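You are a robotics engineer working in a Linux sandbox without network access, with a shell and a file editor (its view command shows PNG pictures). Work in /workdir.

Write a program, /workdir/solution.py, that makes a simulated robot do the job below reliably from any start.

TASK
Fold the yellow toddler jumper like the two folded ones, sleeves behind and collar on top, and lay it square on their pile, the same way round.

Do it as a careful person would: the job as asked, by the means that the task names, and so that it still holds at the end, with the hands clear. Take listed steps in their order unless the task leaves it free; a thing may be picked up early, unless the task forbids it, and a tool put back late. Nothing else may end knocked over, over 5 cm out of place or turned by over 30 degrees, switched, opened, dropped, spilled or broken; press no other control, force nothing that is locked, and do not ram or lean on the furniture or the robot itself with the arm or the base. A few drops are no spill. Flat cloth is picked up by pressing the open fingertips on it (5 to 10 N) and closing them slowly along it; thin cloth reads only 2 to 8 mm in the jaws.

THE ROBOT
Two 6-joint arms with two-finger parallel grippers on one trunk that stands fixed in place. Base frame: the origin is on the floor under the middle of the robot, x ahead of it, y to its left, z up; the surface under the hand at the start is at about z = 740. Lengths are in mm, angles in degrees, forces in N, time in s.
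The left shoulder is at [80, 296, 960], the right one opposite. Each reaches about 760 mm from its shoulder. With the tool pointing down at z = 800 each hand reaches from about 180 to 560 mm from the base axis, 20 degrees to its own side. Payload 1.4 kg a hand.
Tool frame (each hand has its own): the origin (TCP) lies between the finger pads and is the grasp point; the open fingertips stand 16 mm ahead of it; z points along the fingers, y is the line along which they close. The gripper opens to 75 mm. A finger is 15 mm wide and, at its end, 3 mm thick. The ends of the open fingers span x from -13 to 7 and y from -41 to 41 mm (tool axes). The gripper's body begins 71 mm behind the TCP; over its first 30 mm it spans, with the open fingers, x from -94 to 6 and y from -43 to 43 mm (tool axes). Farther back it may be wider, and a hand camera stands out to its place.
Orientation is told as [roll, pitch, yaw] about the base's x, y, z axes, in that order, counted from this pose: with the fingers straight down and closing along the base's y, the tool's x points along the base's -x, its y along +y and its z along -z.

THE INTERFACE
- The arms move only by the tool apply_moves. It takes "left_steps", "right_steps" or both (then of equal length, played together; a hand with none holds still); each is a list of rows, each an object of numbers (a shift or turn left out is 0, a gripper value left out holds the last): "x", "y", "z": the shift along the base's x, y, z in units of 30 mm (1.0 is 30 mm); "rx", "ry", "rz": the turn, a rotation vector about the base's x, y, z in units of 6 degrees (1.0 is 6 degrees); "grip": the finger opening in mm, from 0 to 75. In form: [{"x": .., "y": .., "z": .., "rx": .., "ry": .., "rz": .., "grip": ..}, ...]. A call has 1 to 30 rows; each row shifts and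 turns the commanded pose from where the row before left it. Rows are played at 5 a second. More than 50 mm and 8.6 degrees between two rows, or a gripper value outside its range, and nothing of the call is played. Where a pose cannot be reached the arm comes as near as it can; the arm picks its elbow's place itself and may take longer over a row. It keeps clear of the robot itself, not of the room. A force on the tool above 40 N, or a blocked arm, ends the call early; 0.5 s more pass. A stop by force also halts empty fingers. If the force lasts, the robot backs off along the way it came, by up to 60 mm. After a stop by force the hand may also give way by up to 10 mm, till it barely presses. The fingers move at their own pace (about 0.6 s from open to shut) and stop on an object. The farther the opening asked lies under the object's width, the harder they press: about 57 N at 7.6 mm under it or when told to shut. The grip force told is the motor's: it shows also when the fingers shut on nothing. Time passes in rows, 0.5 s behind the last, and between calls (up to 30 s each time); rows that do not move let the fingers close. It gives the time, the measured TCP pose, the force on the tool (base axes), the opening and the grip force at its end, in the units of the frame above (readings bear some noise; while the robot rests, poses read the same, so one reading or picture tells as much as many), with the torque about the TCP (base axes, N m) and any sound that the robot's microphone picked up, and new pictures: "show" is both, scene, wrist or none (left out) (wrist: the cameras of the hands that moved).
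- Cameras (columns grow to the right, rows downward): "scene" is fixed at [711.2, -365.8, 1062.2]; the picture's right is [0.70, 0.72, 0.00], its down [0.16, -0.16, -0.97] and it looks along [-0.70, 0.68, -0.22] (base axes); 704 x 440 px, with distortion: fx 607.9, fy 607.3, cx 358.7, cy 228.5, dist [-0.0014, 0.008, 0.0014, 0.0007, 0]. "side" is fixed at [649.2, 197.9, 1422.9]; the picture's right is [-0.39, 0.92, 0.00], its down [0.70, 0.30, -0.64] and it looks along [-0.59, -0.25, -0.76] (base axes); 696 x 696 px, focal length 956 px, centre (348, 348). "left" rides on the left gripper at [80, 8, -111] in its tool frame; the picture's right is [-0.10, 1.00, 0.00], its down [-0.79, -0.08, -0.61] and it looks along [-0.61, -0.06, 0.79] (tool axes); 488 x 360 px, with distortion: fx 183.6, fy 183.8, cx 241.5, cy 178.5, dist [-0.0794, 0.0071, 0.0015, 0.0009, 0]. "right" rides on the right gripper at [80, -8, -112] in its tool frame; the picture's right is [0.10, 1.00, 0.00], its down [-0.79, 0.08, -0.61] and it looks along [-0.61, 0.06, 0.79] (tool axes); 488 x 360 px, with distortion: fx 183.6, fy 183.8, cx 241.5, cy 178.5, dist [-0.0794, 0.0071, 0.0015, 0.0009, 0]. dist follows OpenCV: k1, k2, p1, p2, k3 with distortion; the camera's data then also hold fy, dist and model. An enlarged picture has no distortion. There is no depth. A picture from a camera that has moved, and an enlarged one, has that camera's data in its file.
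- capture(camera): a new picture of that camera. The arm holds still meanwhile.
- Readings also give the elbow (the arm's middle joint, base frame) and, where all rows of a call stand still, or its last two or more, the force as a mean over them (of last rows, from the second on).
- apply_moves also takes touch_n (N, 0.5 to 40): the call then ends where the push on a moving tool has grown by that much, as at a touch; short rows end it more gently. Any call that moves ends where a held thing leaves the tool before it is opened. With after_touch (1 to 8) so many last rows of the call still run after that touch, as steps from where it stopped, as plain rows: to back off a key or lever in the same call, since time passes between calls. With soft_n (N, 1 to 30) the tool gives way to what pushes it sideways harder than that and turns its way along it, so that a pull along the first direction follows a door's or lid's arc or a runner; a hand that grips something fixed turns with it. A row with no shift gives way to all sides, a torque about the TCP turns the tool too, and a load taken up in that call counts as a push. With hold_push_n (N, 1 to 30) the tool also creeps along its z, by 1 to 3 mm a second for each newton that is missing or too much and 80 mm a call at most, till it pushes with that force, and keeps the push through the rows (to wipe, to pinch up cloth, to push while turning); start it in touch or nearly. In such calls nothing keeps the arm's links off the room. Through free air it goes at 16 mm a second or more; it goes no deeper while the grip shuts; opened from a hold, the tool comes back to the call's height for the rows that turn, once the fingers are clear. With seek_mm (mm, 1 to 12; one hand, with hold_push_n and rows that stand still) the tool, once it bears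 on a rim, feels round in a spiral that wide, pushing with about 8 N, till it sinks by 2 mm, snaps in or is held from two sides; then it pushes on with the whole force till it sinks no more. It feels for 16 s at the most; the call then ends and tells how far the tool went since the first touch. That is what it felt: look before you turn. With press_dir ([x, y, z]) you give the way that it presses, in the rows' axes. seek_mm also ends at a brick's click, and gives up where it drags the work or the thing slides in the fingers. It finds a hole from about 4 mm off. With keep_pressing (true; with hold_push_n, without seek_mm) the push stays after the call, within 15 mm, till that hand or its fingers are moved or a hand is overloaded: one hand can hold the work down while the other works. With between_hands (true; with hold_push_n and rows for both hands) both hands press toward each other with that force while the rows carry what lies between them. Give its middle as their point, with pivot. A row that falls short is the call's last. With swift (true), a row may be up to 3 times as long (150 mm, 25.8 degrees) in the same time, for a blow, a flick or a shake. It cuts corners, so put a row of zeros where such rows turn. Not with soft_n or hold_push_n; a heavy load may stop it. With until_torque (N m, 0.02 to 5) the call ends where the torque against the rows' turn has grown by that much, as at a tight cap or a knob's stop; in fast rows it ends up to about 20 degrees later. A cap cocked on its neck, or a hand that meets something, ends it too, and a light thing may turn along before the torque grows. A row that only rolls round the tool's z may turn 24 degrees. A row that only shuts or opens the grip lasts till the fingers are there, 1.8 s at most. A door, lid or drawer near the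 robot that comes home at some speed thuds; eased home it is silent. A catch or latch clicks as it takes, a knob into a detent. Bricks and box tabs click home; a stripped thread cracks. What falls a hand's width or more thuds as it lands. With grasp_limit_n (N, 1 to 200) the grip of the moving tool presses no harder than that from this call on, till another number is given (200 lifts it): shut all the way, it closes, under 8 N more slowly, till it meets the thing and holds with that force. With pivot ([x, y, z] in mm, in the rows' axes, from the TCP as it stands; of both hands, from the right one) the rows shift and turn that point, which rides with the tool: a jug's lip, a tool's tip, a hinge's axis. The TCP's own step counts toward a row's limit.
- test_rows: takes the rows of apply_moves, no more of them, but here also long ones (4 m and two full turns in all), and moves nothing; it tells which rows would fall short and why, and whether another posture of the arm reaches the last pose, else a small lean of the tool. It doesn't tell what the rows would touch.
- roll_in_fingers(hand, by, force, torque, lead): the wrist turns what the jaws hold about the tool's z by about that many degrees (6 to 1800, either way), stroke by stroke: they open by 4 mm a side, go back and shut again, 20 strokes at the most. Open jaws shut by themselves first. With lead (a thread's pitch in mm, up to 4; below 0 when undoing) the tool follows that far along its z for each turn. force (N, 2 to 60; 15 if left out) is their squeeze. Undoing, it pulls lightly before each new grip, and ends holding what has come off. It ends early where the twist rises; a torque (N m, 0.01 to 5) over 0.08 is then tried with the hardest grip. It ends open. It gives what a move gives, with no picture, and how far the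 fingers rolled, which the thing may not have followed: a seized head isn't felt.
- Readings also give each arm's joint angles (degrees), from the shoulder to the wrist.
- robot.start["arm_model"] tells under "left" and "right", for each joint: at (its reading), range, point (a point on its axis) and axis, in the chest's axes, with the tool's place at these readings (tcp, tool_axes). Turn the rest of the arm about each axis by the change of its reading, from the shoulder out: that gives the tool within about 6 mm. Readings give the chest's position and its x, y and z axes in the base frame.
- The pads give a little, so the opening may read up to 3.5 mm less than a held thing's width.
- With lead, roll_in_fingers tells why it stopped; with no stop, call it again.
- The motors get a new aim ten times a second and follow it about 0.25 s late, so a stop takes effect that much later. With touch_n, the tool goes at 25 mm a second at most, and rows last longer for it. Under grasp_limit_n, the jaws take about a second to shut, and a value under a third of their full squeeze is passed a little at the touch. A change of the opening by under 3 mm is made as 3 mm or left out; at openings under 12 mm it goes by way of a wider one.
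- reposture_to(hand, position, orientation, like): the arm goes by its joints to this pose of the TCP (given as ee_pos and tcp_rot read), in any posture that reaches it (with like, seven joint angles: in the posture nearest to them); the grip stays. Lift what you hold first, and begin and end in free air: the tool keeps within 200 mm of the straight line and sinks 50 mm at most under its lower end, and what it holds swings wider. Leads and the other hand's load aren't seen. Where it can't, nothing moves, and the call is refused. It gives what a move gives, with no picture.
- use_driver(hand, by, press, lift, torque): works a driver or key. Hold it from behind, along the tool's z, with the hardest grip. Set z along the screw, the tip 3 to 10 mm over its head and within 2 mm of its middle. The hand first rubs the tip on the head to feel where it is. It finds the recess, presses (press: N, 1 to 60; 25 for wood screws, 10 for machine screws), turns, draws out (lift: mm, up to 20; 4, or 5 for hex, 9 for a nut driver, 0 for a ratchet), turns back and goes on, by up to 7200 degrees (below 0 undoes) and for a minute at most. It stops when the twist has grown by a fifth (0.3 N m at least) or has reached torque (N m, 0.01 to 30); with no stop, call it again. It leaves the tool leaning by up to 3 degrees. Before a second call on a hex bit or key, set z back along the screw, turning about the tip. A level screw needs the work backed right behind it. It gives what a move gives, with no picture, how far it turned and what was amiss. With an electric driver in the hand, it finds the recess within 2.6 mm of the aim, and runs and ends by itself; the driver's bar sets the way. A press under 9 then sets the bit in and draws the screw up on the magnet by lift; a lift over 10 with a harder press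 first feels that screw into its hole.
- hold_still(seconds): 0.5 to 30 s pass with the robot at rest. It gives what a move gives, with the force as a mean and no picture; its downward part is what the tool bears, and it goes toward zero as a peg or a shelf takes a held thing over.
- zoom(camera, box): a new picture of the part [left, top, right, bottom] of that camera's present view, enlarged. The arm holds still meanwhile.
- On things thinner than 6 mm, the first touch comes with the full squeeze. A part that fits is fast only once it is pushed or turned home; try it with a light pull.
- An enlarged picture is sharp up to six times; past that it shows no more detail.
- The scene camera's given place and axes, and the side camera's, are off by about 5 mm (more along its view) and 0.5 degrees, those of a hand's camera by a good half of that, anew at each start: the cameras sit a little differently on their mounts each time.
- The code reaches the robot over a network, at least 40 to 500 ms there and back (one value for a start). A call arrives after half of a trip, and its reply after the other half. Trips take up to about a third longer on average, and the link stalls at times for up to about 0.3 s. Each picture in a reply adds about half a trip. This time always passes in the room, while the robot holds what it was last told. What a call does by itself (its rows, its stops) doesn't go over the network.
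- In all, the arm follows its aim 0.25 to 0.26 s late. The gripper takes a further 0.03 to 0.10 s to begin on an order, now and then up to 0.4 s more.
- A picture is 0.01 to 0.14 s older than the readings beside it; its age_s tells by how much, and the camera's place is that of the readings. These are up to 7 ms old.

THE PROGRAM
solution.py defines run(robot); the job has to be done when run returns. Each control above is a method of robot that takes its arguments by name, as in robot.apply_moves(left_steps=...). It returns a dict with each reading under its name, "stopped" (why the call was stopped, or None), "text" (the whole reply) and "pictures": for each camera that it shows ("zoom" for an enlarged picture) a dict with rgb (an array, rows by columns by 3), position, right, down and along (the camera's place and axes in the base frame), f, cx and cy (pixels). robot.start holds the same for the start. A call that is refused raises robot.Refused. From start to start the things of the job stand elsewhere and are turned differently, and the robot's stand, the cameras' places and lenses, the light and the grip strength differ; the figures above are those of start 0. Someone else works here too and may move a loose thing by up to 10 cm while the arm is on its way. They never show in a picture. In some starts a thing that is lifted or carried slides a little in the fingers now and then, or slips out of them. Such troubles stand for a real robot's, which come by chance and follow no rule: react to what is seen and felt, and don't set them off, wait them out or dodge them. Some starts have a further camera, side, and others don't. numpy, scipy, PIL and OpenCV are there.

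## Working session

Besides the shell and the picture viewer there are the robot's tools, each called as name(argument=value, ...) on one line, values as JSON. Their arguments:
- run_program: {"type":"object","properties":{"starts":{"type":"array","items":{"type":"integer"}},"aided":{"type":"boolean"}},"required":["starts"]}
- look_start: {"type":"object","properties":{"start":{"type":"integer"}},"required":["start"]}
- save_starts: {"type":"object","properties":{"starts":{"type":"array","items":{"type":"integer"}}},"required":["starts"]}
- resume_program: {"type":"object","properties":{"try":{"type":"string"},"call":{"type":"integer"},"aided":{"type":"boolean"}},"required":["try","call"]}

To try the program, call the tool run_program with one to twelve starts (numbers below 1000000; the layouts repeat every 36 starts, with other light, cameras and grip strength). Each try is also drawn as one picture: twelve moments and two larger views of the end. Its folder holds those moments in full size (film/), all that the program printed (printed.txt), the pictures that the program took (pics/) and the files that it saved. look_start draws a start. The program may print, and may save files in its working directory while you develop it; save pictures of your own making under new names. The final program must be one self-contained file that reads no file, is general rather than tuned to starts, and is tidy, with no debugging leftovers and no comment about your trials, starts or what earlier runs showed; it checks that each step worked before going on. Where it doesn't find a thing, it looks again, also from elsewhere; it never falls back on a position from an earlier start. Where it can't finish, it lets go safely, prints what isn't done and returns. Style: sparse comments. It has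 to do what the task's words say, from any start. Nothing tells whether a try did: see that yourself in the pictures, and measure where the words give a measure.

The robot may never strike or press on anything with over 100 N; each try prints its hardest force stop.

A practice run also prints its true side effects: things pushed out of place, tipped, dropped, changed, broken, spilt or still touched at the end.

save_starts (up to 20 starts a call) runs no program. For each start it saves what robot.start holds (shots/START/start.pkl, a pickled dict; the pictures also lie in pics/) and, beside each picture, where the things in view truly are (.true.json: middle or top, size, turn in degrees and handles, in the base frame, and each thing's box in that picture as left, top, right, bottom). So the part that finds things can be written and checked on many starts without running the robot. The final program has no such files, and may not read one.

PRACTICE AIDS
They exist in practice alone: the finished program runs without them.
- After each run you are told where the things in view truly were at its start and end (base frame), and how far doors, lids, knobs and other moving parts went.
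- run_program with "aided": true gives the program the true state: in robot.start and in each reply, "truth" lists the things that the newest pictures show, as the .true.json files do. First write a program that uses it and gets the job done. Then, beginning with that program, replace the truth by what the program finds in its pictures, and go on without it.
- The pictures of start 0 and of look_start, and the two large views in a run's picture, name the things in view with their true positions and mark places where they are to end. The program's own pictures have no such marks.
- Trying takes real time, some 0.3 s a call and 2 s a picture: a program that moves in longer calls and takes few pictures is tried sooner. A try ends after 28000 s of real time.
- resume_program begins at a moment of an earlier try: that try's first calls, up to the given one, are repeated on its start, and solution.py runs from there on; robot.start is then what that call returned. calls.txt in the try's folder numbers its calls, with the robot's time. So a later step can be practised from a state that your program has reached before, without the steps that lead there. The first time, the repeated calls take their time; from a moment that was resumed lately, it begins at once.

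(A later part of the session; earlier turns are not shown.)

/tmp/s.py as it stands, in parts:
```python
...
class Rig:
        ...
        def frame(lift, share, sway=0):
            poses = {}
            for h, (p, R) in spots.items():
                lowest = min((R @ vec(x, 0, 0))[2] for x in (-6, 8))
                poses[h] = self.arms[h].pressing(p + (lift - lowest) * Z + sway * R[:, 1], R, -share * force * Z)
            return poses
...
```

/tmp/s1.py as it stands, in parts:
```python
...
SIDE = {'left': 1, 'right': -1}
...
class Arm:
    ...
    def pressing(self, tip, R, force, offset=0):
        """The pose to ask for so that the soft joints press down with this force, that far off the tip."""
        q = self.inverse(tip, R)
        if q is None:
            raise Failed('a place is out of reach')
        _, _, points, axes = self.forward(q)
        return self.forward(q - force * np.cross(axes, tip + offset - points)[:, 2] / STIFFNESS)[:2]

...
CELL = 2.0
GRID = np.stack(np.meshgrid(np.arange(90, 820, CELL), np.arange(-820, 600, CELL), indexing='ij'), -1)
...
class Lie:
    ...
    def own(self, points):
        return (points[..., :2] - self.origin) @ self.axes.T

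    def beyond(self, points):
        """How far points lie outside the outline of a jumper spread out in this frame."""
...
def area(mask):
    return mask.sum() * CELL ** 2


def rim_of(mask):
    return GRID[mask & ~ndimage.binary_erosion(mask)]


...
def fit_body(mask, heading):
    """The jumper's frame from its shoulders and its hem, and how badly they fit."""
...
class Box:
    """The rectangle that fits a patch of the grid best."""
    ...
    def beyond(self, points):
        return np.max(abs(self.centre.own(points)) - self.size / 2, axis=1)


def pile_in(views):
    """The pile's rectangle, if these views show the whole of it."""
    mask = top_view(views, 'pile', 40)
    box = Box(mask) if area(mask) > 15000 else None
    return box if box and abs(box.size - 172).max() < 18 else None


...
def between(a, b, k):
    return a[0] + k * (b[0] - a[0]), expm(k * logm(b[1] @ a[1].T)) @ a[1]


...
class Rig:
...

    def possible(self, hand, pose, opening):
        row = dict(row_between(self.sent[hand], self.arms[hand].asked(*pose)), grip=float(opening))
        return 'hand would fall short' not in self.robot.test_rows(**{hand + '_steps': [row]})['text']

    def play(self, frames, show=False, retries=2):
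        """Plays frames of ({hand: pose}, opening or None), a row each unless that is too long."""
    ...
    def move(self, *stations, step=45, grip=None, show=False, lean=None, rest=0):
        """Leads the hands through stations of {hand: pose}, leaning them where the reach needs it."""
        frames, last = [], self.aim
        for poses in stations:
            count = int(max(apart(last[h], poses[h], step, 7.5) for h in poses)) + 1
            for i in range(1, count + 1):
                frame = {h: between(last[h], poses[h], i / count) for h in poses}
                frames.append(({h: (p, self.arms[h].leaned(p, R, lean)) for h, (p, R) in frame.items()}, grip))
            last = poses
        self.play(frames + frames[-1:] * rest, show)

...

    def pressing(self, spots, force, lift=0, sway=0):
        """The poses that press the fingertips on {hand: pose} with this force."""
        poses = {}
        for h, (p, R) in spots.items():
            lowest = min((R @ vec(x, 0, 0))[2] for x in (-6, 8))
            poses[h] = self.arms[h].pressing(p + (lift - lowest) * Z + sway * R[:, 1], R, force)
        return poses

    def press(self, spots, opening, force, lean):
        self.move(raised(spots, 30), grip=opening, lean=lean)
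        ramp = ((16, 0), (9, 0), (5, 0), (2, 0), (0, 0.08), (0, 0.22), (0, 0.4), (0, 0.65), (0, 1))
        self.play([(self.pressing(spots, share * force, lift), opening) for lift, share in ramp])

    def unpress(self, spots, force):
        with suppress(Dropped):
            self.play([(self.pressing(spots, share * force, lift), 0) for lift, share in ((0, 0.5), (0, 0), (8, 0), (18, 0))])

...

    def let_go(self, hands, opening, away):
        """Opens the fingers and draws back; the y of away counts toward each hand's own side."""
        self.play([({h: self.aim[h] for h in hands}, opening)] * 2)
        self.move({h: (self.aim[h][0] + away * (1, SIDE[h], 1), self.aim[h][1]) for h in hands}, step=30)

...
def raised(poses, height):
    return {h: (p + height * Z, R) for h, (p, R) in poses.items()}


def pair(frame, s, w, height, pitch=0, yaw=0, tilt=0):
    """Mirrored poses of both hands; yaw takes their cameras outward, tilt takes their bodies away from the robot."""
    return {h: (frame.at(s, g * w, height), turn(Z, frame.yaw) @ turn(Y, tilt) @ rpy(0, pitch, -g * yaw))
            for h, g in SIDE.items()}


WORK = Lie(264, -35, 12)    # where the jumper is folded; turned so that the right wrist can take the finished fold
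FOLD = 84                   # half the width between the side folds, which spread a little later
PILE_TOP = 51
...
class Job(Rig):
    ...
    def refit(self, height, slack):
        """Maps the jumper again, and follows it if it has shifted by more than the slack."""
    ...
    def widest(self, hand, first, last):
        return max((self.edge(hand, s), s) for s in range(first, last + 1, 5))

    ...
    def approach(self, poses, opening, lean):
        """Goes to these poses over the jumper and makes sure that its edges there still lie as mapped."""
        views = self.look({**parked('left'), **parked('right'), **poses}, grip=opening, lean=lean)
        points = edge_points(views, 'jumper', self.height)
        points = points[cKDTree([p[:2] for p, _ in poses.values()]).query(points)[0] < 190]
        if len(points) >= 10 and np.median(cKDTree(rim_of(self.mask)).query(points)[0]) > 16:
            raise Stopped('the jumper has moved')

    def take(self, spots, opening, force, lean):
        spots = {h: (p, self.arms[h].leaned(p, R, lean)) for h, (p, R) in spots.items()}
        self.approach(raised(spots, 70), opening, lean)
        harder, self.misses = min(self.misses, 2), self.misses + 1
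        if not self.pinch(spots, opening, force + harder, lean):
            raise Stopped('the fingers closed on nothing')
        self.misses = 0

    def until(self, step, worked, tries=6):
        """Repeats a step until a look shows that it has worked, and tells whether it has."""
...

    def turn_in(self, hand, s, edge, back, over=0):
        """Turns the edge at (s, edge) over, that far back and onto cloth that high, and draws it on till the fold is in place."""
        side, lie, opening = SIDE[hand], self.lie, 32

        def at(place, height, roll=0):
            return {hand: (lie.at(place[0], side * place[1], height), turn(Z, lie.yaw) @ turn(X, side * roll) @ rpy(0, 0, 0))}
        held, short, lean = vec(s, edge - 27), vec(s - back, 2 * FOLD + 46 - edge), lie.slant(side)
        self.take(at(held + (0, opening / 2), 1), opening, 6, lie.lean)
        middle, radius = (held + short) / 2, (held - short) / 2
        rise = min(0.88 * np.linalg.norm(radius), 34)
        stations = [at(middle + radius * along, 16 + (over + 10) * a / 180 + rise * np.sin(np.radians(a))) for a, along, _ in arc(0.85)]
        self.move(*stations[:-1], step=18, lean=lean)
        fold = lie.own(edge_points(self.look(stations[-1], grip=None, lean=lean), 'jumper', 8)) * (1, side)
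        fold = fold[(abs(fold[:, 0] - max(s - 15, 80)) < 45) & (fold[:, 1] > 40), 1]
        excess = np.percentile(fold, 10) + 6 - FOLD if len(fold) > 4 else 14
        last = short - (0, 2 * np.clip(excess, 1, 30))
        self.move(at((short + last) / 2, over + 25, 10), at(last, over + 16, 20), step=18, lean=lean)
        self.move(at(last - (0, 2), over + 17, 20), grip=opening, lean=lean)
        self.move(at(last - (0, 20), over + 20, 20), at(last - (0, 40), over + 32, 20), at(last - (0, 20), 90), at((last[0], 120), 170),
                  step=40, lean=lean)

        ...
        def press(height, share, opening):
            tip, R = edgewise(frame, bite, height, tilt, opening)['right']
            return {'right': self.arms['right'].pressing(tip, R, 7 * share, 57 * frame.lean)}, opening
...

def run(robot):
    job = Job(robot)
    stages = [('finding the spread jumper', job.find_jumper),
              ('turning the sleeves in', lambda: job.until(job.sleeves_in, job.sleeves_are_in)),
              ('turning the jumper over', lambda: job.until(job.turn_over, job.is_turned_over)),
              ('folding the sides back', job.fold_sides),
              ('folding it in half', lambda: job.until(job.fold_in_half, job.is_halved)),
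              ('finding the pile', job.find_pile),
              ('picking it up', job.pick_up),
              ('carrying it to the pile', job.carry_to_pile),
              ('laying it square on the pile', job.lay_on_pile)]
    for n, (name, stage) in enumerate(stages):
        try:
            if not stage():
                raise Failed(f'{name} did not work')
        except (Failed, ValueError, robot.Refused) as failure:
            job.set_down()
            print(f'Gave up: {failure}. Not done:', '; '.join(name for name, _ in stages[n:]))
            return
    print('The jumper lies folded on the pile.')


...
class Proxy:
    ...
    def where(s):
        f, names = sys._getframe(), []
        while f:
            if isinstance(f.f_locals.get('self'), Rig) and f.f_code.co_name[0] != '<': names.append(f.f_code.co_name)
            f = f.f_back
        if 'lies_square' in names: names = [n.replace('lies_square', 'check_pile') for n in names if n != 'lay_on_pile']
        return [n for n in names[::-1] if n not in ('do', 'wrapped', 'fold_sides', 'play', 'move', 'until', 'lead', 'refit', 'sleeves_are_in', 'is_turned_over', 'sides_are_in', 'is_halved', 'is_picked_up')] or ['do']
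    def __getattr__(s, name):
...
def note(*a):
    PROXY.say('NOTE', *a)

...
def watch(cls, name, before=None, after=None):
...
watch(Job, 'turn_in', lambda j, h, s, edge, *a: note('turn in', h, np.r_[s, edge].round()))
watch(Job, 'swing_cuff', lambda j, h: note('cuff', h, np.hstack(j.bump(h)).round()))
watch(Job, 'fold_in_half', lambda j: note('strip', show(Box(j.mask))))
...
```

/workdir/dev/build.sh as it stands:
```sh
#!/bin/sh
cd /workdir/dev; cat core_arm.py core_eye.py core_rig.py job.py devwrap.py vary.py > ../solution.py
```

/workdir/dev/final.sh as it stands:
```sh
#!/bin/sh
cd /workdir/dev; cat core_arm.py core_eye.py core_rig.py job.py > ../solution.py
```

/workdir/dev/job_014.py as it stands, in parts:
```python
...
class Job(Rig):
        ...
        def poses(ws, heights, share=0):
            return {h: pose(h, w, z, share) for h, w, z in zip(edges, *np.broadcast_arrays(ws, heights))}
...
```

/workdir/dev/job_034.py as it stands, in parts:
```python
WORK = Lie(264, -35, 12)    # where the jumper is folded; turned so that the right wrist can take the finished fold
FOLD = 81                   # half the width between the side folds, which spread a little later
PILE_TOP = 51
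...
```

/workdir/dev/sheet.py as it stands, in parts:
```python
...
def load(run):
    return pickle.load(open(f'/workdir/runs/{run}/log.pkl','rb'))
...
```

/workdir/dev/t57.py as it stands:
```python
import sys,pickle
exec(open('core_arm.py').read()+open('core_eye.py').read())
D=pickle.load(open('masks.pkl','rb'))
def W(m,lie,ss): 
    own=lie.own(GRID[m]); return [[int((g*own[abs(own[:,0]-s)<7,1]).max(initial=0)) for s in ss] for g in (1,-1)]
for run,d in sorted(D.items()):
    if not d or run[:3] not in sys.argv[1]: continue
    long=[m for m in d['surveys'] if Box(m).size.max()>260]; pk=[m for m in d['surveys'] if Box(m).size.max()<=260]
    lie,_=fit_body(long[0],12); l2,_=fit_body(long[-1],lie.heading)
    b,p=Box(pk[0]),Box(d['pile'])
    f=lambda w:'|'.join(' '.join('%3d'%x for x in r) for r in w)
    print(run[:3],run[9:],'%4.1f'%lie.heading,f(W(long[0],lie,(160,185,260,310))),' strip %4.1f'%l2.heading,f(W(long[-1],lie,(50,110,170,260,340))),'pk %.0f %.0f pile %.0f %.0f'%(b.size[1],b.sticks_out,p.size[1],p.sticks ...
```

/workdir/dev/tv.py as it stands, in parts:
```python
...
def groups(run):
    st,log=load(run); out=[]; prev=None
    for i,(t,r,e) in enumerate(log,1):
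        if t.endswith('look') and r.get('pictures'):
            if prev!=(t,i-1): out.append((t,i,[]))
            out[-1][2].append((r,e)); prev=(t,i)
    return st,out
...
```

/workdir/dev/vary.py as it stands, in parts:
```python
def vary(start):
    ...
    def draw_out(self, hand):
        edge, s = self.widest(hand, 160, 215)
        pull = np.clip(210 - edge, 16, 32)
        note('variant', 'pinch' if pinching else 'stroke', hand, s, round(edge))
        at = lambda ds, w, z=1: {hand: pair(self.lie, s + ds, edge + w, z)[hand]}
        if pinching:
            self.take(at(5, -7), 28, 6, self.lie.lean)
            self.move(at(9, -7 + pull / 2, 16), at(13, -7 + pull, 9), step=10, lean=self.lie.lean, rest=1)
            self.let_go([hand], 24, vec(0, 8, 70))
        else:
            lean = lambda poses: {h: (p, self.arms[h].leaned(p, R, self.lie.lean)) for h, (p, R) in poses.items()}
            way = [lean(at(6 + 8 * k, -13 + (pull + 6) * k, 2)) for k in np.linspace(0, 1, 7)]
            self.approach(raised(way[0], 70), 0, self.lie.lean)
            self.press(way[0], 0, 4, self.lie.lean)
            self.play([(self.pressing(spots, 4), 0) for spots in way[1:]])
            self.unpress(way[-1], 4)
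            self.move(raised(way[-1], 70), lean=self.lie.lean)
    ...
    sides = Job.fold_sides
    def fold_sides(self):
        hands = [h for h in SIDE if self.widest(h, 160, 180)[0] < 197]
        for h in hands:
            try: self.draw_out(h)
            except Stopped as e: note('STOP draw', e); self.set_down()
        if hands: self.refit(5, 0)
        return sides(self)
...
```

View /workdir/v/a.png

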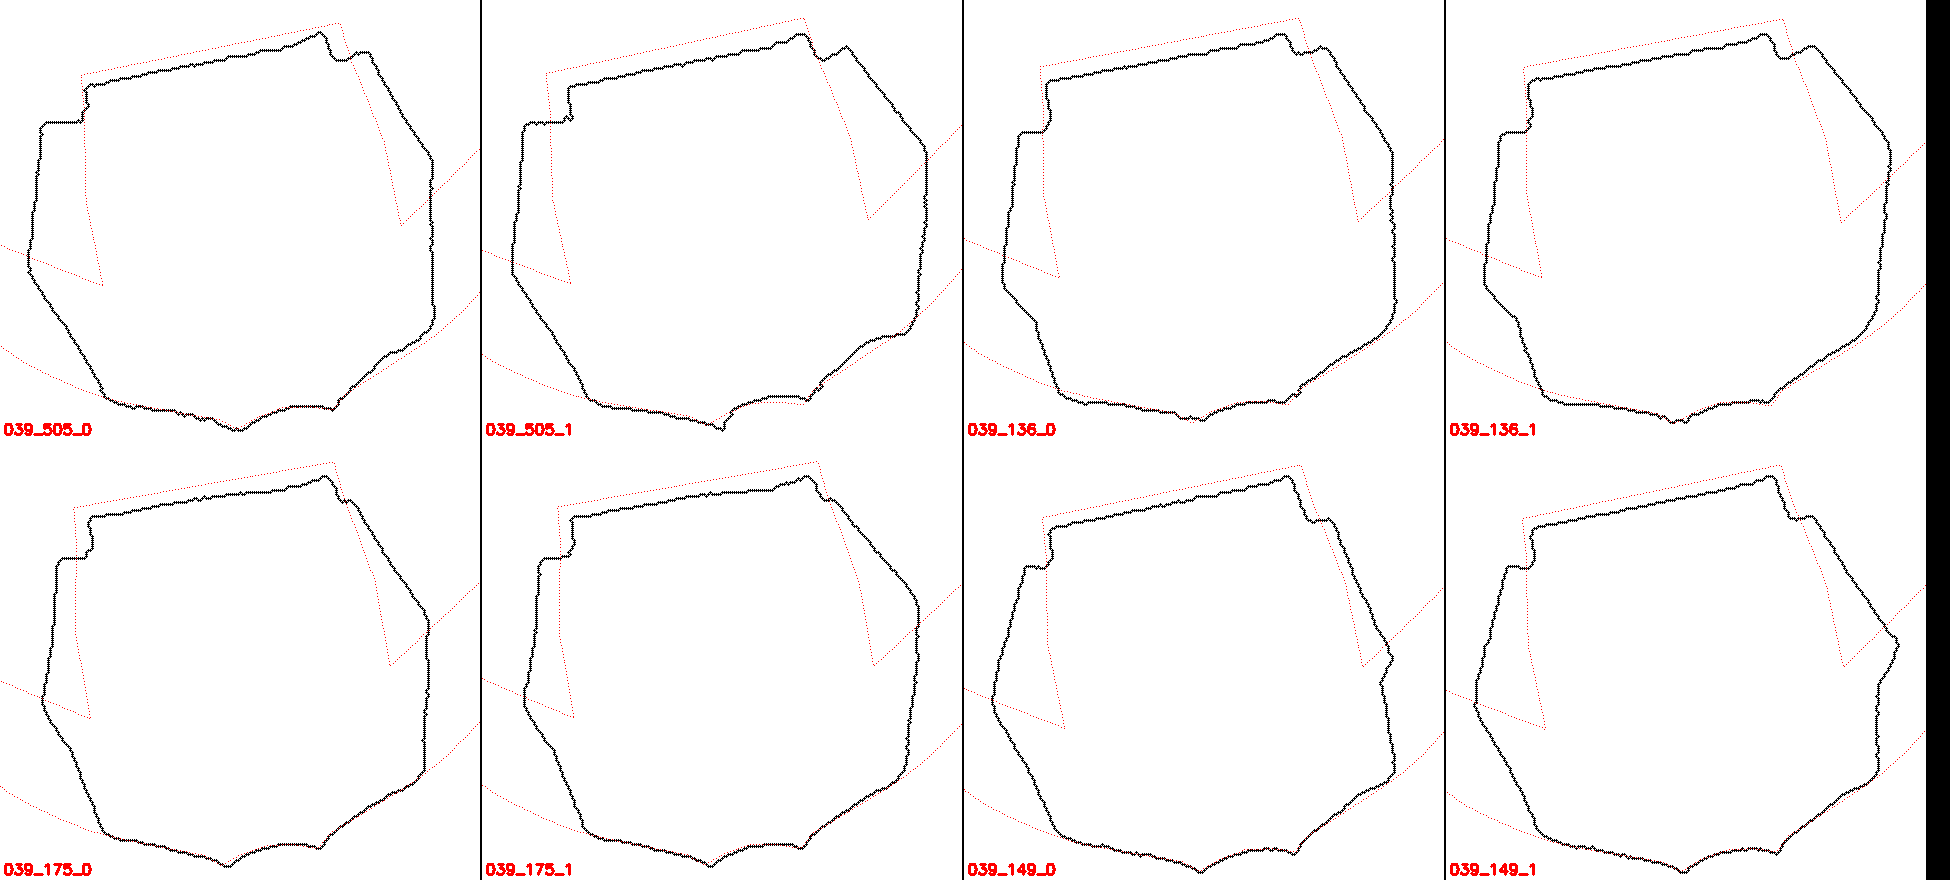

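```bash
cd /workdir/dev; cat > t63.py <<'E'
import sys,pickle
exec(open('tv.py').read().split("if __name__")[0])
D=pickle.load(open('masks.pkl','rb')); E=[]
for run,d in sorted(D.items()):
    if run[:3]=='037': continue
    lie,miss=fit_body(d['surveys'][0],12); st,gs=groups(run); sv=[g for g in gs if 'survey' in g[0]][2]
    t=[t for r,e in sv[2] for t in r.get('truth') or [] if 'neck' in t][-1]
    E.append((lie.own(np.array(t['neck']))[1],lie.own(np.array(t['centre']))[1]))
    if max(map(abs,E[-1]))>6: print(run,np.round(E[-1],1))
print(np.mean(E,0).round(1),np.std(E,0).round(1))
for run,d in sorted(D.items()):
    if 'pile' not in d: continue
    m=d['pile']; b=Box(m); own=b.centre.own(rim_of(m)); gap=b.beyond(rim_of(m))
    print(run[:3],run[9:],'%.0f x %.0f  full %.0f x %.0f  out %.0f in %.0f rms %.1f fill %.2f'%(*b.size,*(np.ptp(own,axis=0)+2),gap.max(),gap.min(),np.sqrt((gap**2).mean()),area(m)/np.prod(np.ptp(own,axis=0)+2)),end=' || ' if int(run[9:])%2 else '\n')
E
python3 t63.py
```

```text
033_start132 [-9.  -3.2]
033_start134 [-9.6 -4.4]
033_start136 [-6.9  0.4]
033_start137 [-2.9 -6.8]
033_start143 [-7.9 -2.7]
034_start144 [1.6 6.6]
034_start150 [-5.1 -6.8]
034_start151 [2.3 8.5]
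034_start154 [-1.2  6.8]
035_start155 [-7.  -3.1]
035_start159 [-0.3 -6.4]
035_start160 [-1.9 -6.2]
035_start161 [-5.3 -6.1]
035_start162 [-6.1  5.8]
036_start174 [-3.  -6.6]
039_start144 [1.8 6.8]
039_start149 [-0.6  8. ]
[-2.5  0.6] [2.6 4.1]
033 130 171 x 186  full 184 x 191  out 9 in -13 rms 3.1 fill 0.89
033 131 174 x 180  full 182 x 198  out 11 in -11 rms 4.3 fill 0.86 || 033 132 176 x 186  full 186 x 198  out 8 in -13 rms 4.1 fill 0.87
033 133 172 x 181  full 181 x 190  out 6 in -11 rms 3.3 fill 0.89 || 033 134 171 x 178  full 183 x 189  out 8 in -9 rms 3.4 fill 0.86
033 136 177 x 203  full 193 x 214  out 10 in -11 rms 3.4 fill 0.87
033 137 175 x 186  full 187 x 198  out 9 in -12 rms 3.2 fill 0.88 || 033 138 175 x 187  full 184 x 199  out 6 in -8 rms 3.0 fill 0.89
033 140 174 x 196  full 185 x 219  out 14 in -10 rms 4.7 fill 0.84
033 141 171 x 179  full 183 x 186  out 7 in -9 rms 3.0 fill 0.89 || 033 142 171 x 191  full 184 x 201  out 9 in -11 rms 3.6 fill 0.87
033 143 168 x 180  full 180 x 192  out 9 in -11 rms 3.2 fill 0.87 || 034 144 172 x 171  full 188 x 188  out 12 in -11 rms 3.8 fill 0.84
034 145 190 x 184  full 198 x 192  out 5 in -15 rms 5.1 fill 0.89 || 034 146 175 x 193  full 184 x 204  out 6 in -10 rms 3.9 fill 0.88
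034 147 172 x 197  full 185 x 208  out 9 in -15 rms 4.6 fill 0.86 || 034 148 175 x 175  full 184 x 192  out 11 in -10 rms 3.4 fill 0.87
034 149 177 x 167  full 185 x 174  out 5 in -9 rms 2.7 fill 0.91 || 034 150 171 x 183  full 181 x 190  out 7 in -16 rms 3.7 fill 0.89
034 151 174 x 175  full 186 x 190  out 10 in -8 rms 3.3 fill 0.87 || 034 153 175 x 177  full 182 x 185  out 4 in -16 rms 4.1 fill 0.90 || 034 154 176 x 178  full 186 x 190  out 8 in -9 rms 3.4 fill 0.89
034 172 175 x 177  full 185 x 184  out 6 in -12 rms 3.0 fill 0.90
034 176 175 x 182  full 189 x 187  out 10 in -8 rms 2.7 fill 0.90
035 155 172 x 193  full 184 x 200  out 8 in -15 rms 4.1 fill 0.88 || 035 156 177 x 180  full 187 x 192  out 6 in -18 rms 3.7 fill 0.87
035 157 171 x 189  full 184 x 194  out 9 in -11 rms 3.1 fill 0.90 || 035 158 174 x 190  full 184 x 202  out 7 in -11 rms 3.4 fill 0.89
035 159 175 x 190  full 188 x 203  out 9 in -11 rms 4.0 fill 0.87 || 035 160 177 x 190  full 187 x 199  out 7 in -9 rms 3.1 fill 0.89
035 161 177 x 181  full 186 x 184  out 6 in -11 rms 2.6 fill 0.92 || 035 162 175 x 186  full 185 x 193  out 7 in -12 rms 2.8 fill 0.90
035 163 170 x 192  full 183 x 204  out 8 in -13 rms 4.4 fill 0.86 || 035 164 174 x 194  full 186 x 204  out 8 in -10 rms 3.3 fill 0.88
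035 180 169 x 193  full 185 x 198  out 11 in -11 rms 3.3 fill 0.88
035 186 172 x 184  full 180 x 198  out 9 in -12 rms 3.5 fill 0.88
036 165 173 x 189  full 186 x 196  out 10 in -11 rms 3.6 fill 0.88 || 036 166 173 x 188  full 184 x 196  out 7 in -15 rms 3.5 fill 0.89
036 167 171 x 181  full 182 x 190  out 9 in -11 rms 2.9 fill 0.89 || 036 168 177 x 191  full 188 x 203  out 7 in -10 rms 3.5 fill 0.88
036 169 173 x 189  full 183 x 200  out 7 in -10 rms 3.9 fill 0.88 || 036 170 170 x 191  full 184 x 200  out 10 in -15 rms 3.7 fill 0.87
036 173 171 x 183  full 184 x 194  out 10 in -12 rms 3.9 fill 0.87 || 036 174 171 x 191  full 182 x 200  out 8 in -9 rms 3.3 fill 0.89
036 175 169 x 187  full 181 x 202  out 9 in -11 rms 3.8 fill 0.86 || 036 177 174 x 186  full 182 x 193  out 5 in -15 rms 3.2 fill 0.90 || 036 178 173 x 192  full 182 x 202  out 7 in -11 rms 3.1 fill 0.89
036 179 169 x 192  full 178 x 197  out 6 in -13 rms 2.6 fill 0.91 || 037 504 174 x 186  full 184 x 192  out 6 in -10 rms 2.8 fill 0.91
037 505 174 x 189  full 186 x 201  out 7 in -11 rms 3.6 fill 0.87 || 037 506 173 x 190  full 186 x 205  out 8 in -10 rms 3.9 fill 0.86
037 507 173 x 187  full 183 x 196  out 5 in -9 rms 3.1 fill 0.89 || 037 508 171 x 186  full 181 x 193  out 7 in -13 rms 3.6 fill 0.89
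037 509 175 x 194  full 185 x 206  out 7 in -12 rms 4.2 fill 0.87 || 037 510 172 x 186  full 186 x 190  out 10 in -13 rms 3.3 fill 0.89
037 511 172 x 204  full 184 x 220  out 13 in -18 rms 5.5 fill 0.84 || 037 512 172 x 189  full 184 x 201  out 8 in -12 rms 4.7 fill 0.86
037 513 175 x 182  full 186 x 190  out 8 in -16 rms 3.6 fill 0.88 || 037 514 172 x 185  full 184 x 195  out 8 in -11 rms 3.5 fill 0.87
037 515 176 x 186  full 187 x 200  out 9 in -10 rms 3.6 fill 0.87 || 
```

```bash
cd /workdir/dev; python3 - <<'E'
s=open('core_rig.py').read()
s=s.replace("def pressing(self, spots, force","def pressed(self, spots, force").replace("self.pressing(spots","self.pressed(spots")
s=s.replace('''    def let_go(''','''    def stroke(self, way, force, lean):
        """Draws the shut fingertips along a way of {hand: pose}, so that the cloth under them slides with them."""
        self.press(way[0], 0, force, lean)
        self.play([(self.pressed(spots, force), 0) for spots in way[1:]])
        self.unpress(way[-1], force)
        self.move(raised(way[-1], 70), lean=lean)

    def leaned(self, poses, lean):
        return {h: (p, self.arms[h].leaned(p, R, lean)) for h, (p, R) in poses.items()}

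    def let_go(''')
old='''                frame = {h: between(last[h], poses[h], i / count) for h in poses}
                frames.append(({h: (p, self.arms[h].leaned(p, R, lean)) for h, (p, R) in frame.items()}, grip))
'''
assert old in s
s=s.replace(old,'''                frames.append((self.leaned({h: between(last[h], poses[h], i / count) for h in poses}, lean), grip))
''')
m='''    def leaned(self, poses, lean):
        return {h: (p, self.arms[h].leaned(p, R, lean)) for h, (p, R) in poses.items()}

'''
s=s.replace(m,'').replace("    def possible(",m+"    def possible(")
open('core_rig.py','w').write(s)

s=open('job.py').read()
s=s.replace("FOLD = 84 ","FOLD = 81 ")
s=s.replace("spots = {h: (p, self.arms[h].leaned(p, R, lean)) for h, (p, R) in spots.items()}","spots = self.leaned(spots, lean)")
s=s.replace('''    def turn_in(''','''    def buckled(self):
        """The sides whose sleeve lies so close to the body that it stands up at the armpit."""
        return [h for h in SIDE if self.widest(h, 160, 180)[0] < 195]

    def stroke_sleeves(self):
        for hand in self.buckled():
            edge, s = self.widest(hand, 160, 215)
            places = np.linspace((s + 6, edge - 13), (s + 14, edge + np.clip(203 - edge, 9, 25)), 7)
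            way = [self.leaned({hand: pair(self.lie, *place, 2)[hand]}, self.lie.lean) for place in places]
            self.approach(raised(way[0], 70), 0, self.lie.lean)
            self.stroke(way, 4, self.lie.lean)

    def sleeves_are_flat(self):
        self.refit(5, 25)
        return not self.buckled()

    def turn_in(''')
s=s.replace('''    def fold_sides(self):
''','''    def fold_sides(self):
        if self.buckled():
            self.until(self.stroke_sleeves, self.sleeves_are_flat, 2)
''')
a=s.index("        box = Box(mask)\n        corners"); b=s.index("\n\ndef run(")
s=s[:a]+'''        own, wanted = pile.own(GRID[mask]), self.pile.size + 12    # the pile's rounded edges look shorter than they are
        edges = np.array([-own.min(0), own.max(0)]) + CELL / 2
        size, off = edges.sum(0), abs(edges - wanted / 2).max()
        print(f'The fold measures {size[0]:.0f} x {size[1]:.0f} mm, and its edges lie within {off:.0f} mm of those of the pile.')
        return max(off, *abs(size - wanted)) <= 25 and Box(mask).sticks_out <= 15
'''+s[b:]
open('job.py','w').write(s)
s=open('devwrap.py').read()
s=s.replace("watch(Job, 'swing_cuff'","watch(Job, 'stroke_sleeves', lambda j: note('variant stroke', [(h, *np.round(j.widest(h, 160, 215)).tolist()) for h in j.buckled()]))\nwatch(Job, 'swing_cuff'").replace("'sides_are_in', 'is_halved'","'sides_are_in', 'sleeves_are_flat', 'is_halved'")
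open('devwrap.py','w').write(s)
E
cp vary.py vary_039.py; cp vary_036.py vary.py; sed -i "s/note('held fold', len(fold), \(.*\), np.round(prof).astype(int))/note('held fold', \1)/" vary.py; ./build.sh; sed 's/\[0\] < 195/[0] < 295/' ../solution.py > /tmp/s1.py; SRC=/tmp/s1.py V=1 timeout 500 python3 fake.py 0 2>&1 | tail -28; tail -32 job.py | head -14
```

```text
NOTE jumper [546.5  99.8 180. ] [array([ 0. ,  0.2, -0.4,  0.3,  0. , -0. ]), array([ 0. ,  0.2, -0.5,  0.4, -0. ,  0. ])]
NOTE pinch 0 [4, 4]
NOTE widths [[138, 162, 188, 176, 150, 140, 136], [137, 161, 185, 175, 147, 139, 133]]
NOTE pinch 0 [4, 4]
NOTE widths [[149, 179, 203, 199, 176, 156, 132], [149, 181, 203, 201, 177, 157, 133]]
NOTE variant stroke [('left', 208.0, 180.0), ('right', 207.0, 180.0)]
NOTE widths [[149, 179, 203, 199, 176, 156, 132], [149, 181, 203, 201, 177, 157, 133]]
NOTE variant stroke [('left', 208.0, 180.0), ('right', 207.0, 180.0)]
NOTE widths [[149, 179, 203, 199, 176, 156, 132], [149, 181, 203, 201, 177, 157, 133]]
NOTE turn in left [180. 208.]
NOTE pinch 0 [4]
NOTE held fold 182.2
NOTE turn in right [180. 207.]
NOTE pinch 0 [4]
NOTE held fold 190.8
NOTE widths [[91, 89, 89, 89, 89, 89, 89], [92, 91, 90, 90, 90, 91, 91]]
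NOTE strip middle [443.   3.] yaw 12.1 size 357 x 181 out 9
NOTE pinch 0 [4, 4]
NOTE pile middle [ 303. -453.] yaw 0.1 size 172 x 172 out 1
NOTE packet middle [553.  26.] yaw 12.1 size 189 x 182 out 1
NOTE clamp 4
NOTE on pile middle [ 308. -453.] yaw 0.1 size 190 x 184 out 1 off [5. 0.]
start 0
  hands close 73 ['sides_in', 'turn_in'] [327. 286. 925.] [ 450. -118.  925.]
The fold measures 194 x 186 mm, and its edges lie within 10 mm of those of the pile.
The jumper lies folded on the pile.
  time 291 calls 124
        pile = self.pile.centre
        stations = [{'right': (pile.at(*place), rpy(0, 0, yaw))} for *place, yaw in ((-10, 20, 250, 0), (50, 20, 220, -20))]
        mask = top_view(self.look(*stations, grip=75), 'jumper', PILE_TOP + 17)
        if area(mask) < 10000:
            raise Failed('the jumper does not lie on the pile')
        own, wanted = pile.own(GRID[mask]), self.pile.size + 12    # the pile's rounded edges look shorter than they are
        edges = np.array([-own.min(0), own.max(0)]) + CELL / 2
        size, off = edges.sum(0), abs(edges - wanted / 2).max()
        print(f'The fold measures {size[0]:.0f} x {size[1]:.0f} mm, and its edges lie within {off:.0f} mm of those of the pile.')
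        return max(off, *abs(size - wanted)) <= 25 and Box(mask).sticks_out <= 15


def run(robot):
    job = Job(robot)
```

```bash
cd /workdir/dev; ./final.sh; cp ../solution.py sol_040.py; cp job.py job_040.py; timeout 400 python3 fake.py 0 2>&1 | tail -4
```

```text
  hands close 73 ['apply_moves', 'play', 'move', 'turn_in', 'sides_in', 'until', 'fold_sides', 'run', '<module>'] [327. 286. 925.] [ 450. -118.  925.]
The fold measures 194 x 186 mm, and its edges lie within 10 mm of those of the pile.
The jumper lies folded on the pile.
  time 231 calls 94
```

run_program(starts=[516,517,518,519,520,521,522,523,524,525,526,527], aided=false)

```text
start 516: the program ran to its end; ended at 255 s after 110 calls; force stops 0; side effects: none; picture: runs/040_start516/film.png
truly, at the start (base frame, mm): yellow toddler jumper middle [463.0, 50.0, 742.0], its own corners (two of the hem, then the upper outer ends) [[362.0, 403.0, 746.0], [362.0, -303.0, 746.0], [605.0, -114.0, 741.0], [605.0, 214.0, 741.0]], the middle of its top edge [646.0, 50.0, 742.0], 100% lying open
truly, at the end (base frame, mm): yellow toddler jumper middle [373.0, -449.0, 804.0], its own corners (two of the hem, then the upper outer ends) [[354.0, -370.0, 807.0], [395.0, -521.0, 803.0], [442.0, -514.0, 804.0], [456.0, -383.0, 805.0]], the middle of its top edge [473.0, -454.0, 803.0], 25% lying open; folded toddler jumper middle [402.0, -454.0, 778.0], turned -89.0 degrees; folded toddler jumper middle [396.0, -446.0, 753.0], turned -91.0 degrees; green muslin middle [458.0, -751.0, 758.0], its own corners [[446.0, -753.0, 741.0], [420.0, -832.0, 741.0], [526.0, -805.0, 741.0], [557.0, -673.0, 741.0]], 29% lying open
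The fold measures 183 x 204 mm, and its edges lie within 15 mm of those of the pile.
The jumper lies folded on the pile.

start 517: the program ran to its end; ended at 279 s after 112 calls; force stops 0; side effects: none; picture: runs/040_start517/film.png
truly, at the start (base frame, mm): yellow toddler jumper middle [413.0, -50.0, 742.0], its own corners (two of the hem, then the upper outer ends) [[312.0, 303.0, 746.0], [312.0, -403.0, 746.0], [555.0, -215.0, 741.0], [555.0, 114.0, 741.0]], the middle of its top edge [596.0, -50.0, 742.0], 100% lying open; folded toddler jumper middle [352.0, -554.0, 778.0], turned -89.0 degrees; folded toddler jumper middle [346.0, -547.0, 753.0], turned -91.0 degrees
truly, at the end (base frame, mm): yellow toddler jumper middle [336.0, -559.0, 804.0], its own corners (two of the hem, then the upper outer ends) [[337.0, -484.0, 806.0], [354.0, -635.0, 803.0], [422.0, -610.0, 798.0], [411.0, -523.0, 798.0]], the middle of its top edge [442.0, -564.0, 792.0], 23% lying open; folded toddler jumper middle [352.0, -554.0, 778.0], turned -89.0 degrees; folded toddler jumper middle [346.0, -547.0, 753.0], turned -91.0 degrees; green muslin middle [408.0, -851.0, 758.0], its own corners [[396.0, -854.0, 741.0], [370.0, -932.0, 741.0], [476.0, -905.0, 741.0], [507.0, -773.0, 741.0]], 29% lying open
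The fold measures 187 x 191 mm, and its edges lie within 10 mm of those of the pile.
The jumper lies folded on the pile.

start 518: the program ran to its end; ended at 276 s after 101 calls; force stops 0; side effects: none; picture: runs/040_start518/film.png
truly, at the start (base frame, mm): yellow toddler jumper middle [363.0, -50.0, 742.0], its own corners (two of the hem, then the upper outer ends) [[262.0, 303.0, 746.0], [262.0, -403.0, 746.0], [505.0, -214.0, 741.0], [505.0, 114.0, 741.0]], the middle of its top edge [546.0, -50.0, 742.0], 100% lying open; folded toddler jumper middle [302.0, -554.0, 778.0], turned -89.0 degrees; folded toddler jumper middle [296.0, -547.0, 753.0], turned -91.0 degrees
truly, at the end (base frame, mm): yellow toddler jumper middle [281.0, -553.0, 803.0], its own corners (two of the hem, then the upper outer ends) [[256.0, -454.0, 810.0], [296.0, -573.0, 796.0], [363.0, -601.0, 797.0], [357.0, -518.0, 802.0]], the middle of its top edge [392.0, -571.0, 792.0], 25% lying open; folded toddler jumper middle [296.0, -547.0, 753.0], turned -91.0 degrees; green muslin middle [358.0, -851.0, 758.0], its own corners [[346.0, -854.0, 741.0], [320.0, -932.0, 741.0], [426.0, -905.0, 741.0], [457.0, -773.0, 741.0]], 29% lying open
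The fold measures 186 x 204 mm, and its edges lie within 11 mm of those of the pile.
The jumper lies folded on the pile.

start 519: the program ran to its end; ended at 244 s after 110 calls; force stops 0; side effects: none; picture: runs/040_start519/film.png
truly, at the start (base frame, mm): yellow toddler jumper middle [463.0, -100.0, 742.0], its own corners (two of the hem, then the upper outer ends) [[362.0, 253.0, 746.0], [362.0, -453.0, 746.0], [605.0, -265.0, 741.0], [605.0, 64.0, 741.0]], the middle of its top edge [646.0, -100.0, 742.0], 100% lying open; folded toddler jumper middle [402.0, -604.0, 778.0], turned -89.0 degrees; folded toddler jumper middle [396.0, -597.0, 753.0], turned -91.0 degrees
truly, at the end (base frame, mm): yellow toddler jumper middle [387.0, -606.0, 804.0], its own corners (two of the hem, then the upper outer ends) [[440.0, -581.0, 796.0], [417.0, -669.0, 807.0], [466.0, -641.0, 799.0], [456.0, -568.0, 797.0]], the middle of its top edge [488.0, -604.0, 799.0], 22% lying open; folded toddler jumper middle [402.0, -604.0, 778.0], turned -89.0 degrees; folded toddler jumper middle [396.0, -597.0, 753.0], turned -91.0 degrees; green muslin middle [458.0, -901.0, 758.0], its own corners [[446.0, -904.0, 741.0], [420.0, -982.0, 741.0], [526.0, -955.0, 741.0], [557.0, -823.0, 741.0]], 29% lying open
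The fold measures 185 x 189 mm, and its edges lie within 5 mm of those of the pile.
The jumper lies folded on the pile.

start 520: the program ran to its end; ended at 260 s after 116 calls; force stops 0; side effects: none; picture: runs/040_start520/film.png
truly, at the start (base frame, mm): yellow toddler jumper middle [413.0, 50.0, 742.0], its own corners (two of the hem, then the upper outer ends) [[312.0, 403.0, 746.0], [312.0, -303.0, 746.0], [555.0, -115.0, 741.0], [555.0, 214.0, 741.0]], the middle of its top edge [596.0, 50.0, 742.0], 100% lying open; folded toddler jumper middle [352.0, -454.0, 778.0], turned -89.0 degrees; folded toddler jumper middle [346.0, -447.0, 753.0], turned -91.0 degrees
truly, at the end (base frame, mm): yellow toddler jumper middle [332.0, -453.0, 803.0], its own corners (two of the hem, then the upper outer ends) [[359.0, -427.0, 798.0], [328.0, -551.0, 796.0], [413.0, -496.0, 805.0], [419.0, -408.0, 802.0]], the middle of its top edge [441.0, -453.0, 792.0], 24% lying open; folded toddler jumper middle [352.0, -454.0, 778.0], turned -89.0 degrees; folded toddler jumper middle [346.0, -447.0, 753.0], turned -91.0 degrees; green muslin middle [408.0, -751.0, 758.0], its own corners [[396.0, -754.0, 741.0], [370.0, -832.0, 741.0], [476.0, -805.0, 741.0], [507.0, -673.0, 741.0]], 29% lying open
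The fold measures 184 x 194 mm, and its edges lie within 6 mm of those of the pile.
The jumper lies folded on the pile.

start 521: the program ran to its end; ended at 291 s after 121 calls; force stops 0; side effects: none; picture: runs/040_start521/film.png
truly, at the start (base frame, mm): yellow toddler jumper middle [413.0, 0.0, 742.0], its own corners (two of the hem, then the upper outer ends) [[312.0, 353.0, 746.0], [312.0, -353.0, 746.0], [555.0, -165.0, 741.0], [555.0, 164.0, 741.0]], the middle of its top edge [596.0, 0.0, 742.0], 100% lying open; folded toddler jumper middle [352.0, -504.0, 778.0], turned -89.0 degrees; folded toddler jumper middle [346.0, -497.0, 753.0], turned -91.0 degrees
truly, at the end (base frame, mm): yellow toddler jumper middle [331.0, -509.0, 804.0], its own corners (two of the hem, then the upper outer ends) [[347.0, -450.0, 803.0], [354.0, -525.0, 796.0], [414.0, -549.0, 799.0], [411.0, -498.0, 798.0]], the middle of its top edge [443.0, -522.0, 800.0], 24% lying open; folded toddler jumper middle [352.0, -504.0, 778.0], turned -89.0 degrees; folded toddler jumper middle [346.0, -497.0, 753.0], turned -91.0 degrees; green muslin middle [408.0, -801.0, 758.0], its own corners [[396.0, -804.0, 741.0], [370.0, -882.0, 741.0], [476.0, -855.0, 741.0], [507.0, -723.0, 741.0]], 29% lying open
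The fold measures 189 x 189 mm, and its edges lie within 10 mm of those of the pile.
The jumper lies folded on the pile.

start 522: the program ran to its end; ended at 282 s after 120 calls; force stops 0; side effects: none; picture: runs/040_start522/film.png
truly, at the start (base frame, mm): yellow toddler jumper middle [363.0, -100.0, 742.0], its own corners (two of the hem, then the upper outer ends) [[262.0, 253.0, 746.0], [262.0, -453.0, 746.0], [505.0, -264.0, 741.0], [505.0, 64.0, 741.0]], the middle of its top edge [546.0, -100.0, 742.0], 100% lying open; folded toddler jumper middle [302.0, -604.0, 778.0], turned -89.0 degrees; folded toddler jumper middle [296.0, -597.0, 753.0], turned -91.0 degrees
truly, at the end (base frame, mm): yellow toddler jumper middle [285.0, -610.0, 804.0], its own corners (two of the hem, then the upper outer ends) [[322.0, -547.0, 804.0], [313.0, -681.0, 805.0], [358.0, -651.0, 800.0], [354.0, -568.0, 799.0]], the middle of its top edge [388.0, -618.0, 800.0], 23% lying open; folded toddler jumper middle [296.0, -597.0, 753.0], turned -91.0 degrees; green muslin middle [358.0, -901.0, 758.0], its own corners [[346.0, -904.0, 741.0], [320.0, -982.0, 741.0], [426.0, -955.0, 741.0], [457.0, -823.0, 741.0]], 29% lying open
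The fold measures 183 x 188 mm, and its edges lie within 9 mm of those of the pile.
The jumper lies folded on the pile.

start 523: the program ran to its end; ended at 281 s after 112 calls; force stops 0; side effects: none; picture: runs/040_start523/film.png
truly, at the start (base frame, mm): yellow toddler jumper middle [463.0, -50.0, 742.0], its own corners (two of the hem, then the upper outer ends) [[362.0, 303.0, 746.0], [362.0, -403.0, 746.0], [605.0, -215.0, 741.0], [605.0, 114.0, 741.0]], the middle of its top edge [646.0, -50.0, 742.0], 100% lying open; folded toddler jumper middle [402.0, -554.0, 778.0], turned -89.0 degrees; folded toddler jumper middle [396.0, -547.0, 753.0], turned -91.0 degrees
truly, at the end (base frame, mm): yellow toddler jumper middle [381.0, -554.0, 804.0], its own corners (two of the hem, then the upper outer ends) [[417.0, -527.0, 798.0], [416.0, -620.0, 805.0], [447.0, -601.0, 797.0], [456.0, -511.0, 798.0]], the middle of its top edge [481.0, -559.0, 801.0], 23% lying open; folded toddler jumper middle [402.0, -554.0, 778.0], turned -89.0 degrees; folded toddler jumper middle [396.0, -547.0, 753.0], turned -91.0 degrees; green muslin middle [458.0, -851.0, 758.0], its own corners [[446.0, -854.0, 741.0], [420.0, -932.0, 741.0], [526.0, -905.0, 741.0], [557.0, -773.0, 741.0]], 29% lying open
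The fold measures 186 x 194 mm, and its edges lie within 10 mm of those of the pile.
The jumper lies folded on the pile.

start 524: the program ran to its end; ended at 251 s after 115 calls; force stops 0; side effects: none; picture: runs/040_start524/film.png
truly, at the start (base frame, mm): yellow toddler jumper middle [363.0, 50.0, 742.0], its own corners (two of the hem, then the upper outer ends) [[262.0, 403.0, 746.0], [262.0, -303.0, 746.0], [505.0, -114.0, 741.0], [505.0, 214.0, 741.0]], the middle of its top edge [546.0, 50.0, 742.0], 100% lying open; folded toddler jumper middle [302.0, -454.0, 778.0], turned -89.0 degrees; folded toddler jumper middle [296.0, -447.0, 753.0], turned -91.0 degrees
truly, at the end (base frame, mm): yellow toddler jumper middle [280.0, -454.0, 804.0], its own corners (two of the hem, then the upper outer ends) [[338.0, -421.0, 798.0], [284.0, -529.0, 808.0], [347.0, -490.0, 799.0], [343.0, -420.0, 802.0]], the middle of its top edge [380.0, -463.0, 798.0], 22% lying open; folded toddler jumper middle [302.0, -454.0, 778.0], turned -89.0 degrees; folded toddler jumper middle [296.0, -447.0, 753.0], turned -91.0 degrees; green muslin middle [358.0, -751.0, 758.0], its own corners [[346.0, -754.0, 741.0], [320.0, -832.0, 741.0], [426.0, -805.0, 741.0], [457.0, -673.0, 741.0]], 29% lying open
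The fold measures 183 x 180 mm, and its edges lie within 2 mm of those of the pile.
The jumper lies folded on the pile.

start 525: the program ran to its end; ended at 240 s after 110 calls; force stops 0; side effects: none; picture: runs/040_start525/film.png
truly, at the start (base frame, mm): yellow toddler jumper middle [463.0, 50.0, 742.0], its own corners (two of the hem, then the upper outer ends) [[362.0, 403.0, 746.0], [362.0, -303.0, 746.0], [605.0, -115.0, 741.0], [605.0, 214.0, 741.0]], the middle of its top edge [646.0, 50.0, 742.0], 100% lying open
truly, at the end (base frame, mm): yellow toddler jumper middle [380.0, -457.0, 804.0], its own corners (two of the hem, then the upper outer ends) [[419.0, -421.0, 798.0], [415.0, -486.0, 796.0], [457.0, -506.0, 804.0], [458.0, -414.0, 797.0]], the middle of its top edge [484.0, -466.0, 796.0], 23% lying open; folded toddler jumper middle [402.0, -454.0, 778.0], turned -89.0 degrees; folded toddler jumper middle [396.0, -447.0, 753.0], turned -91.0 degrees; green muslin middle [458.0, -751.0, 758.0], its own corners [[446.0, -754.0, 741.0], [420.0, -832.0, 741.0], [526.0, -805.0, 741.0], [557.0, -673.0, 741.0]], 29% lying open
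The fold measures 187 x 196 mm, and its edges lie within 14 mm of those of the pile.
The jumper lies folded on the pile.

start 526: the program ran to its end; ended at 268 s after 112 calls; force stops 0; side effects: none; picture: runs/040_start526/film.png
truly, at the start (base frame, mm): yellow toddler jumper middle [413.0, -50.0, 742.0], its own corners (two of the hem, then the upper outer ends) [[312.0, 303.0, 746.0], [312.0, -403.0, 746.0], [555.0, -215.0, 741.0], [555.0, 114.0, 741.0]], the middle of its top edge [596.0, -50.0, 742.0], 100% lying open; folded toddler jumper middle [352.0, -554.0, 778.0], turned -89.0 degrees; folded toddler jumper middle [346.0, -547.0, 753.0], turned -91.0 degrees
truly, at the end (base frame, mm): yellow toddler jumper middle [334.0, -560.0, 803.0], its own corners (two of the hem, then the upper outer ends) [[359.0, -526.0, 797.0], [367.0, -597.0, 800.0], [420.0, -612.0, 804.0], [415.0, -511.0, 797.0]], the middle of its top edge [443.0, -562.0, 791.0], 24% lying open; folded toddler jumper middle [352.0, -554.0, 778.0], turned -89.0 degrees; folded toddler jumper middle [346.0, -547.0, 753.0], turned -91.0 degrees; green muslin middle [408.0, -851.0, 758.0], its own corners [[396.0, -854.0, 741.0], [370.0, -932.0, 741.0], [476.0, -905.0, 741.0], [507.0, -773.0, 741.0]], 29% lying open
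The fold measures 187 x 198 mm, and its edges lie within 15 mm of those of the pile.
The jumper lies folded on the pile.

start 527: the program ran to its end; ended at 287 s after 121 calls; force stops 0; side effects: none; picture: runs/040_start527/film.png
truly, at the start (base frame, mm): yellow toddler jumper middle [363.0, -50.0, 742.0], its own corners (two of the hem, then the upper outer ends) [[262.0, 303.0, 746.0], [262.0, -403.0, 746.0], [505.0, -214.0, 741.0], [505.0, 114.0, 741.0]], the middle of its top edge [546.0, -50.0, 742.0], 100% lying open; folded toddler jumper middle [302.0, -554.0, 778.0], turned -89.0 degrees; folded toddler jumper middle [296.0, -547.0, 753.0], turned -91.0 degrees
truly, at the end (base frame, mm): yellow toddler jumper middle [283.0, -556.0, 803.0], its own corners (two of the hem, then the upper outer ends) [[309.0, -516.0, 798.0], [323.0, -614.0, 805.0], [359.0, -588.0, 799.0], [342.0, -518.0, 797.0]], the middle of its top edge [383.0, -561.0, 803.0], 24% lying open; folded toddler jumper middle [302.0, -554.0, 778.0], turned -89.0 degrees; folded toddler jumper middle [296.0, -547.0, 753.0], turned -91.0 degrees; green muslin middle [358.0, -851.0, 758.0], its own corners [[346.0, -854.0, 741.0], [320.0, -932.0, 741.0], [426.0, -905.0, 741.0], [457.0, -773.0, 741.0]], 29% lying open
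The fold measures 182 x 194 mm, and its edges lie within 8 mm of those of the pile.
The jumper lies folded on the pile.
```

save_starts(starts=[516,517,518,519,520,521,522,523,524,525,526,527])

```text
shots/516: start.pkl, pics/000_scene.true.json, pics/000_right.true.json, pics/000_left.true.json, pics/000_side.true.json
shots/517: start.pkl, pics/000_scene.true.json, pics/000_right.true.json, pics/000_left.true.json, pics/000_side.true.json
shots/518: start.pkl, pics/000_scene.true.json, pics/000_right.true.json, pics/000_left.true.json, pics/000_side.true.json
shots/519: start.pkl, pics/000_scene.true.json, pics/000_right.true.json, pics/000_left.true.json, pics/000_side.true.json
shots/520: start.pkl, pics/000_scene.true.json, pics/000_right.true.json, pics/000_left.true.json, pics/000_side.true.json
shots/521: start.pkl, pics/000_scene.true.json, pics/000_right.true.json, pics/000_left.true.json, pics/000_side.true.json
shots/522: start.pkl, pics/000_scene.true.json, pics/000_right.true.json, pics/000_left.true.json, pics/000_side.true.json
shots/523: start.pkl, pics/000_scene.true.json, pics/000_right.true.json, pics/000_left.true.json, pics/000_side.true.json
shots/524: start.pkl, pics/000_scene.true.json, pics/000_right.true.json, pics/000_left.true.json, pics/000_side.true.json
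shots/525: start.pkl, pics/000_scene.true.json, pics/000_right.true.json, pics/000_left.true.json, pics/000_side.true.json
shots/526: start.pkl, pics/000_scene.true.json, pics/000_right.true.json, pics/000_left.true.json, pics/000_side.true.json
shots/527: start.pkl, pics/000_scene.true.json, pics/000_right.true.json, pics/000_left.true.json, pics/000_side.true.json
```

```bash
cd /workdir/dev; S=516,517,518,519,520,521,522,523,524,525,526,527; OMP_NUM_THREADS=1 python3 relog.py 040 $S >/dev/null; OMP_NUM_THREADS=1 python3 t56.py 040; python3 t57.py 040; python3 tv.py 040 $S check_pile 150 0.92
```

```text
040 516  7.1 207 205 180 162|189 191 168 154  strip  7.6  80  78  79  86  94| 98  89  83  87 101 pk 195 11 pile 191 10
040 517 10.1 207 213 189 174|190 197 173 158  strip  9.4  87  84  83  88  94| 86  86  85  80  79 pk 186 9 pile 180 6
040 518 10.8 194 202 190 172|198 202 180 163  strip  9.8  93  86  87  94  94| 81  82  85  93  97 pk 202 6 pile 190 7
040 519 11.7 202 207 176 160|197 200 178 162  strip 11.7  97  84  83  86  92| 88  86  86  80  78 pk 181 10 pile 178 8
040 520 11.0 192 188 166 158|191 194 174 155  strip 11.6  88  83  83  86  89| 90  85  82  85  84 pk 184 12 pile 184 6
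040 521 10.5 212 219 201 184|190 187 164 153  strip 10.0  78  82  85  87  93| 82  80  81  83  89 pk 186 9 pile 179 8
040 522 10.8 203 210 194 178|200 204 180 163  strip 10.2  94  85  83  82  89| 85  85  84  79  80 pk 182 9 pile 180 8
040 523 10.2 209 213 184 162|198 202 199 176  strip 10.8  90  81  82  86  94| 85  88  85  85  91 pk 193 10 pile 184 10
040 524 11.7 193 201 174 162|194 195 176 168  strip 11.5  94  83  78  84  90| 82  81  80  79  78 pk 180 9 pile 173 7
040 525 10.7 203 211 189 175|191 194 175 166  strip 11.9  90  85  84  86  95| 88  83  82  83  86 pk 190 10 pile 186 10
040 526 11.9 197 201 177 164|194 200 178 164  strip 12.8  79  81  81  89  98| 87  85  84  81  80 pk 187 6 pile 187 8
040 527 11.7 186 185 165 155|209 213 206 181  strip 12.0  78  78  80  86  92| 91  89  89  91 100 pk 205 8 pile 189 10
```

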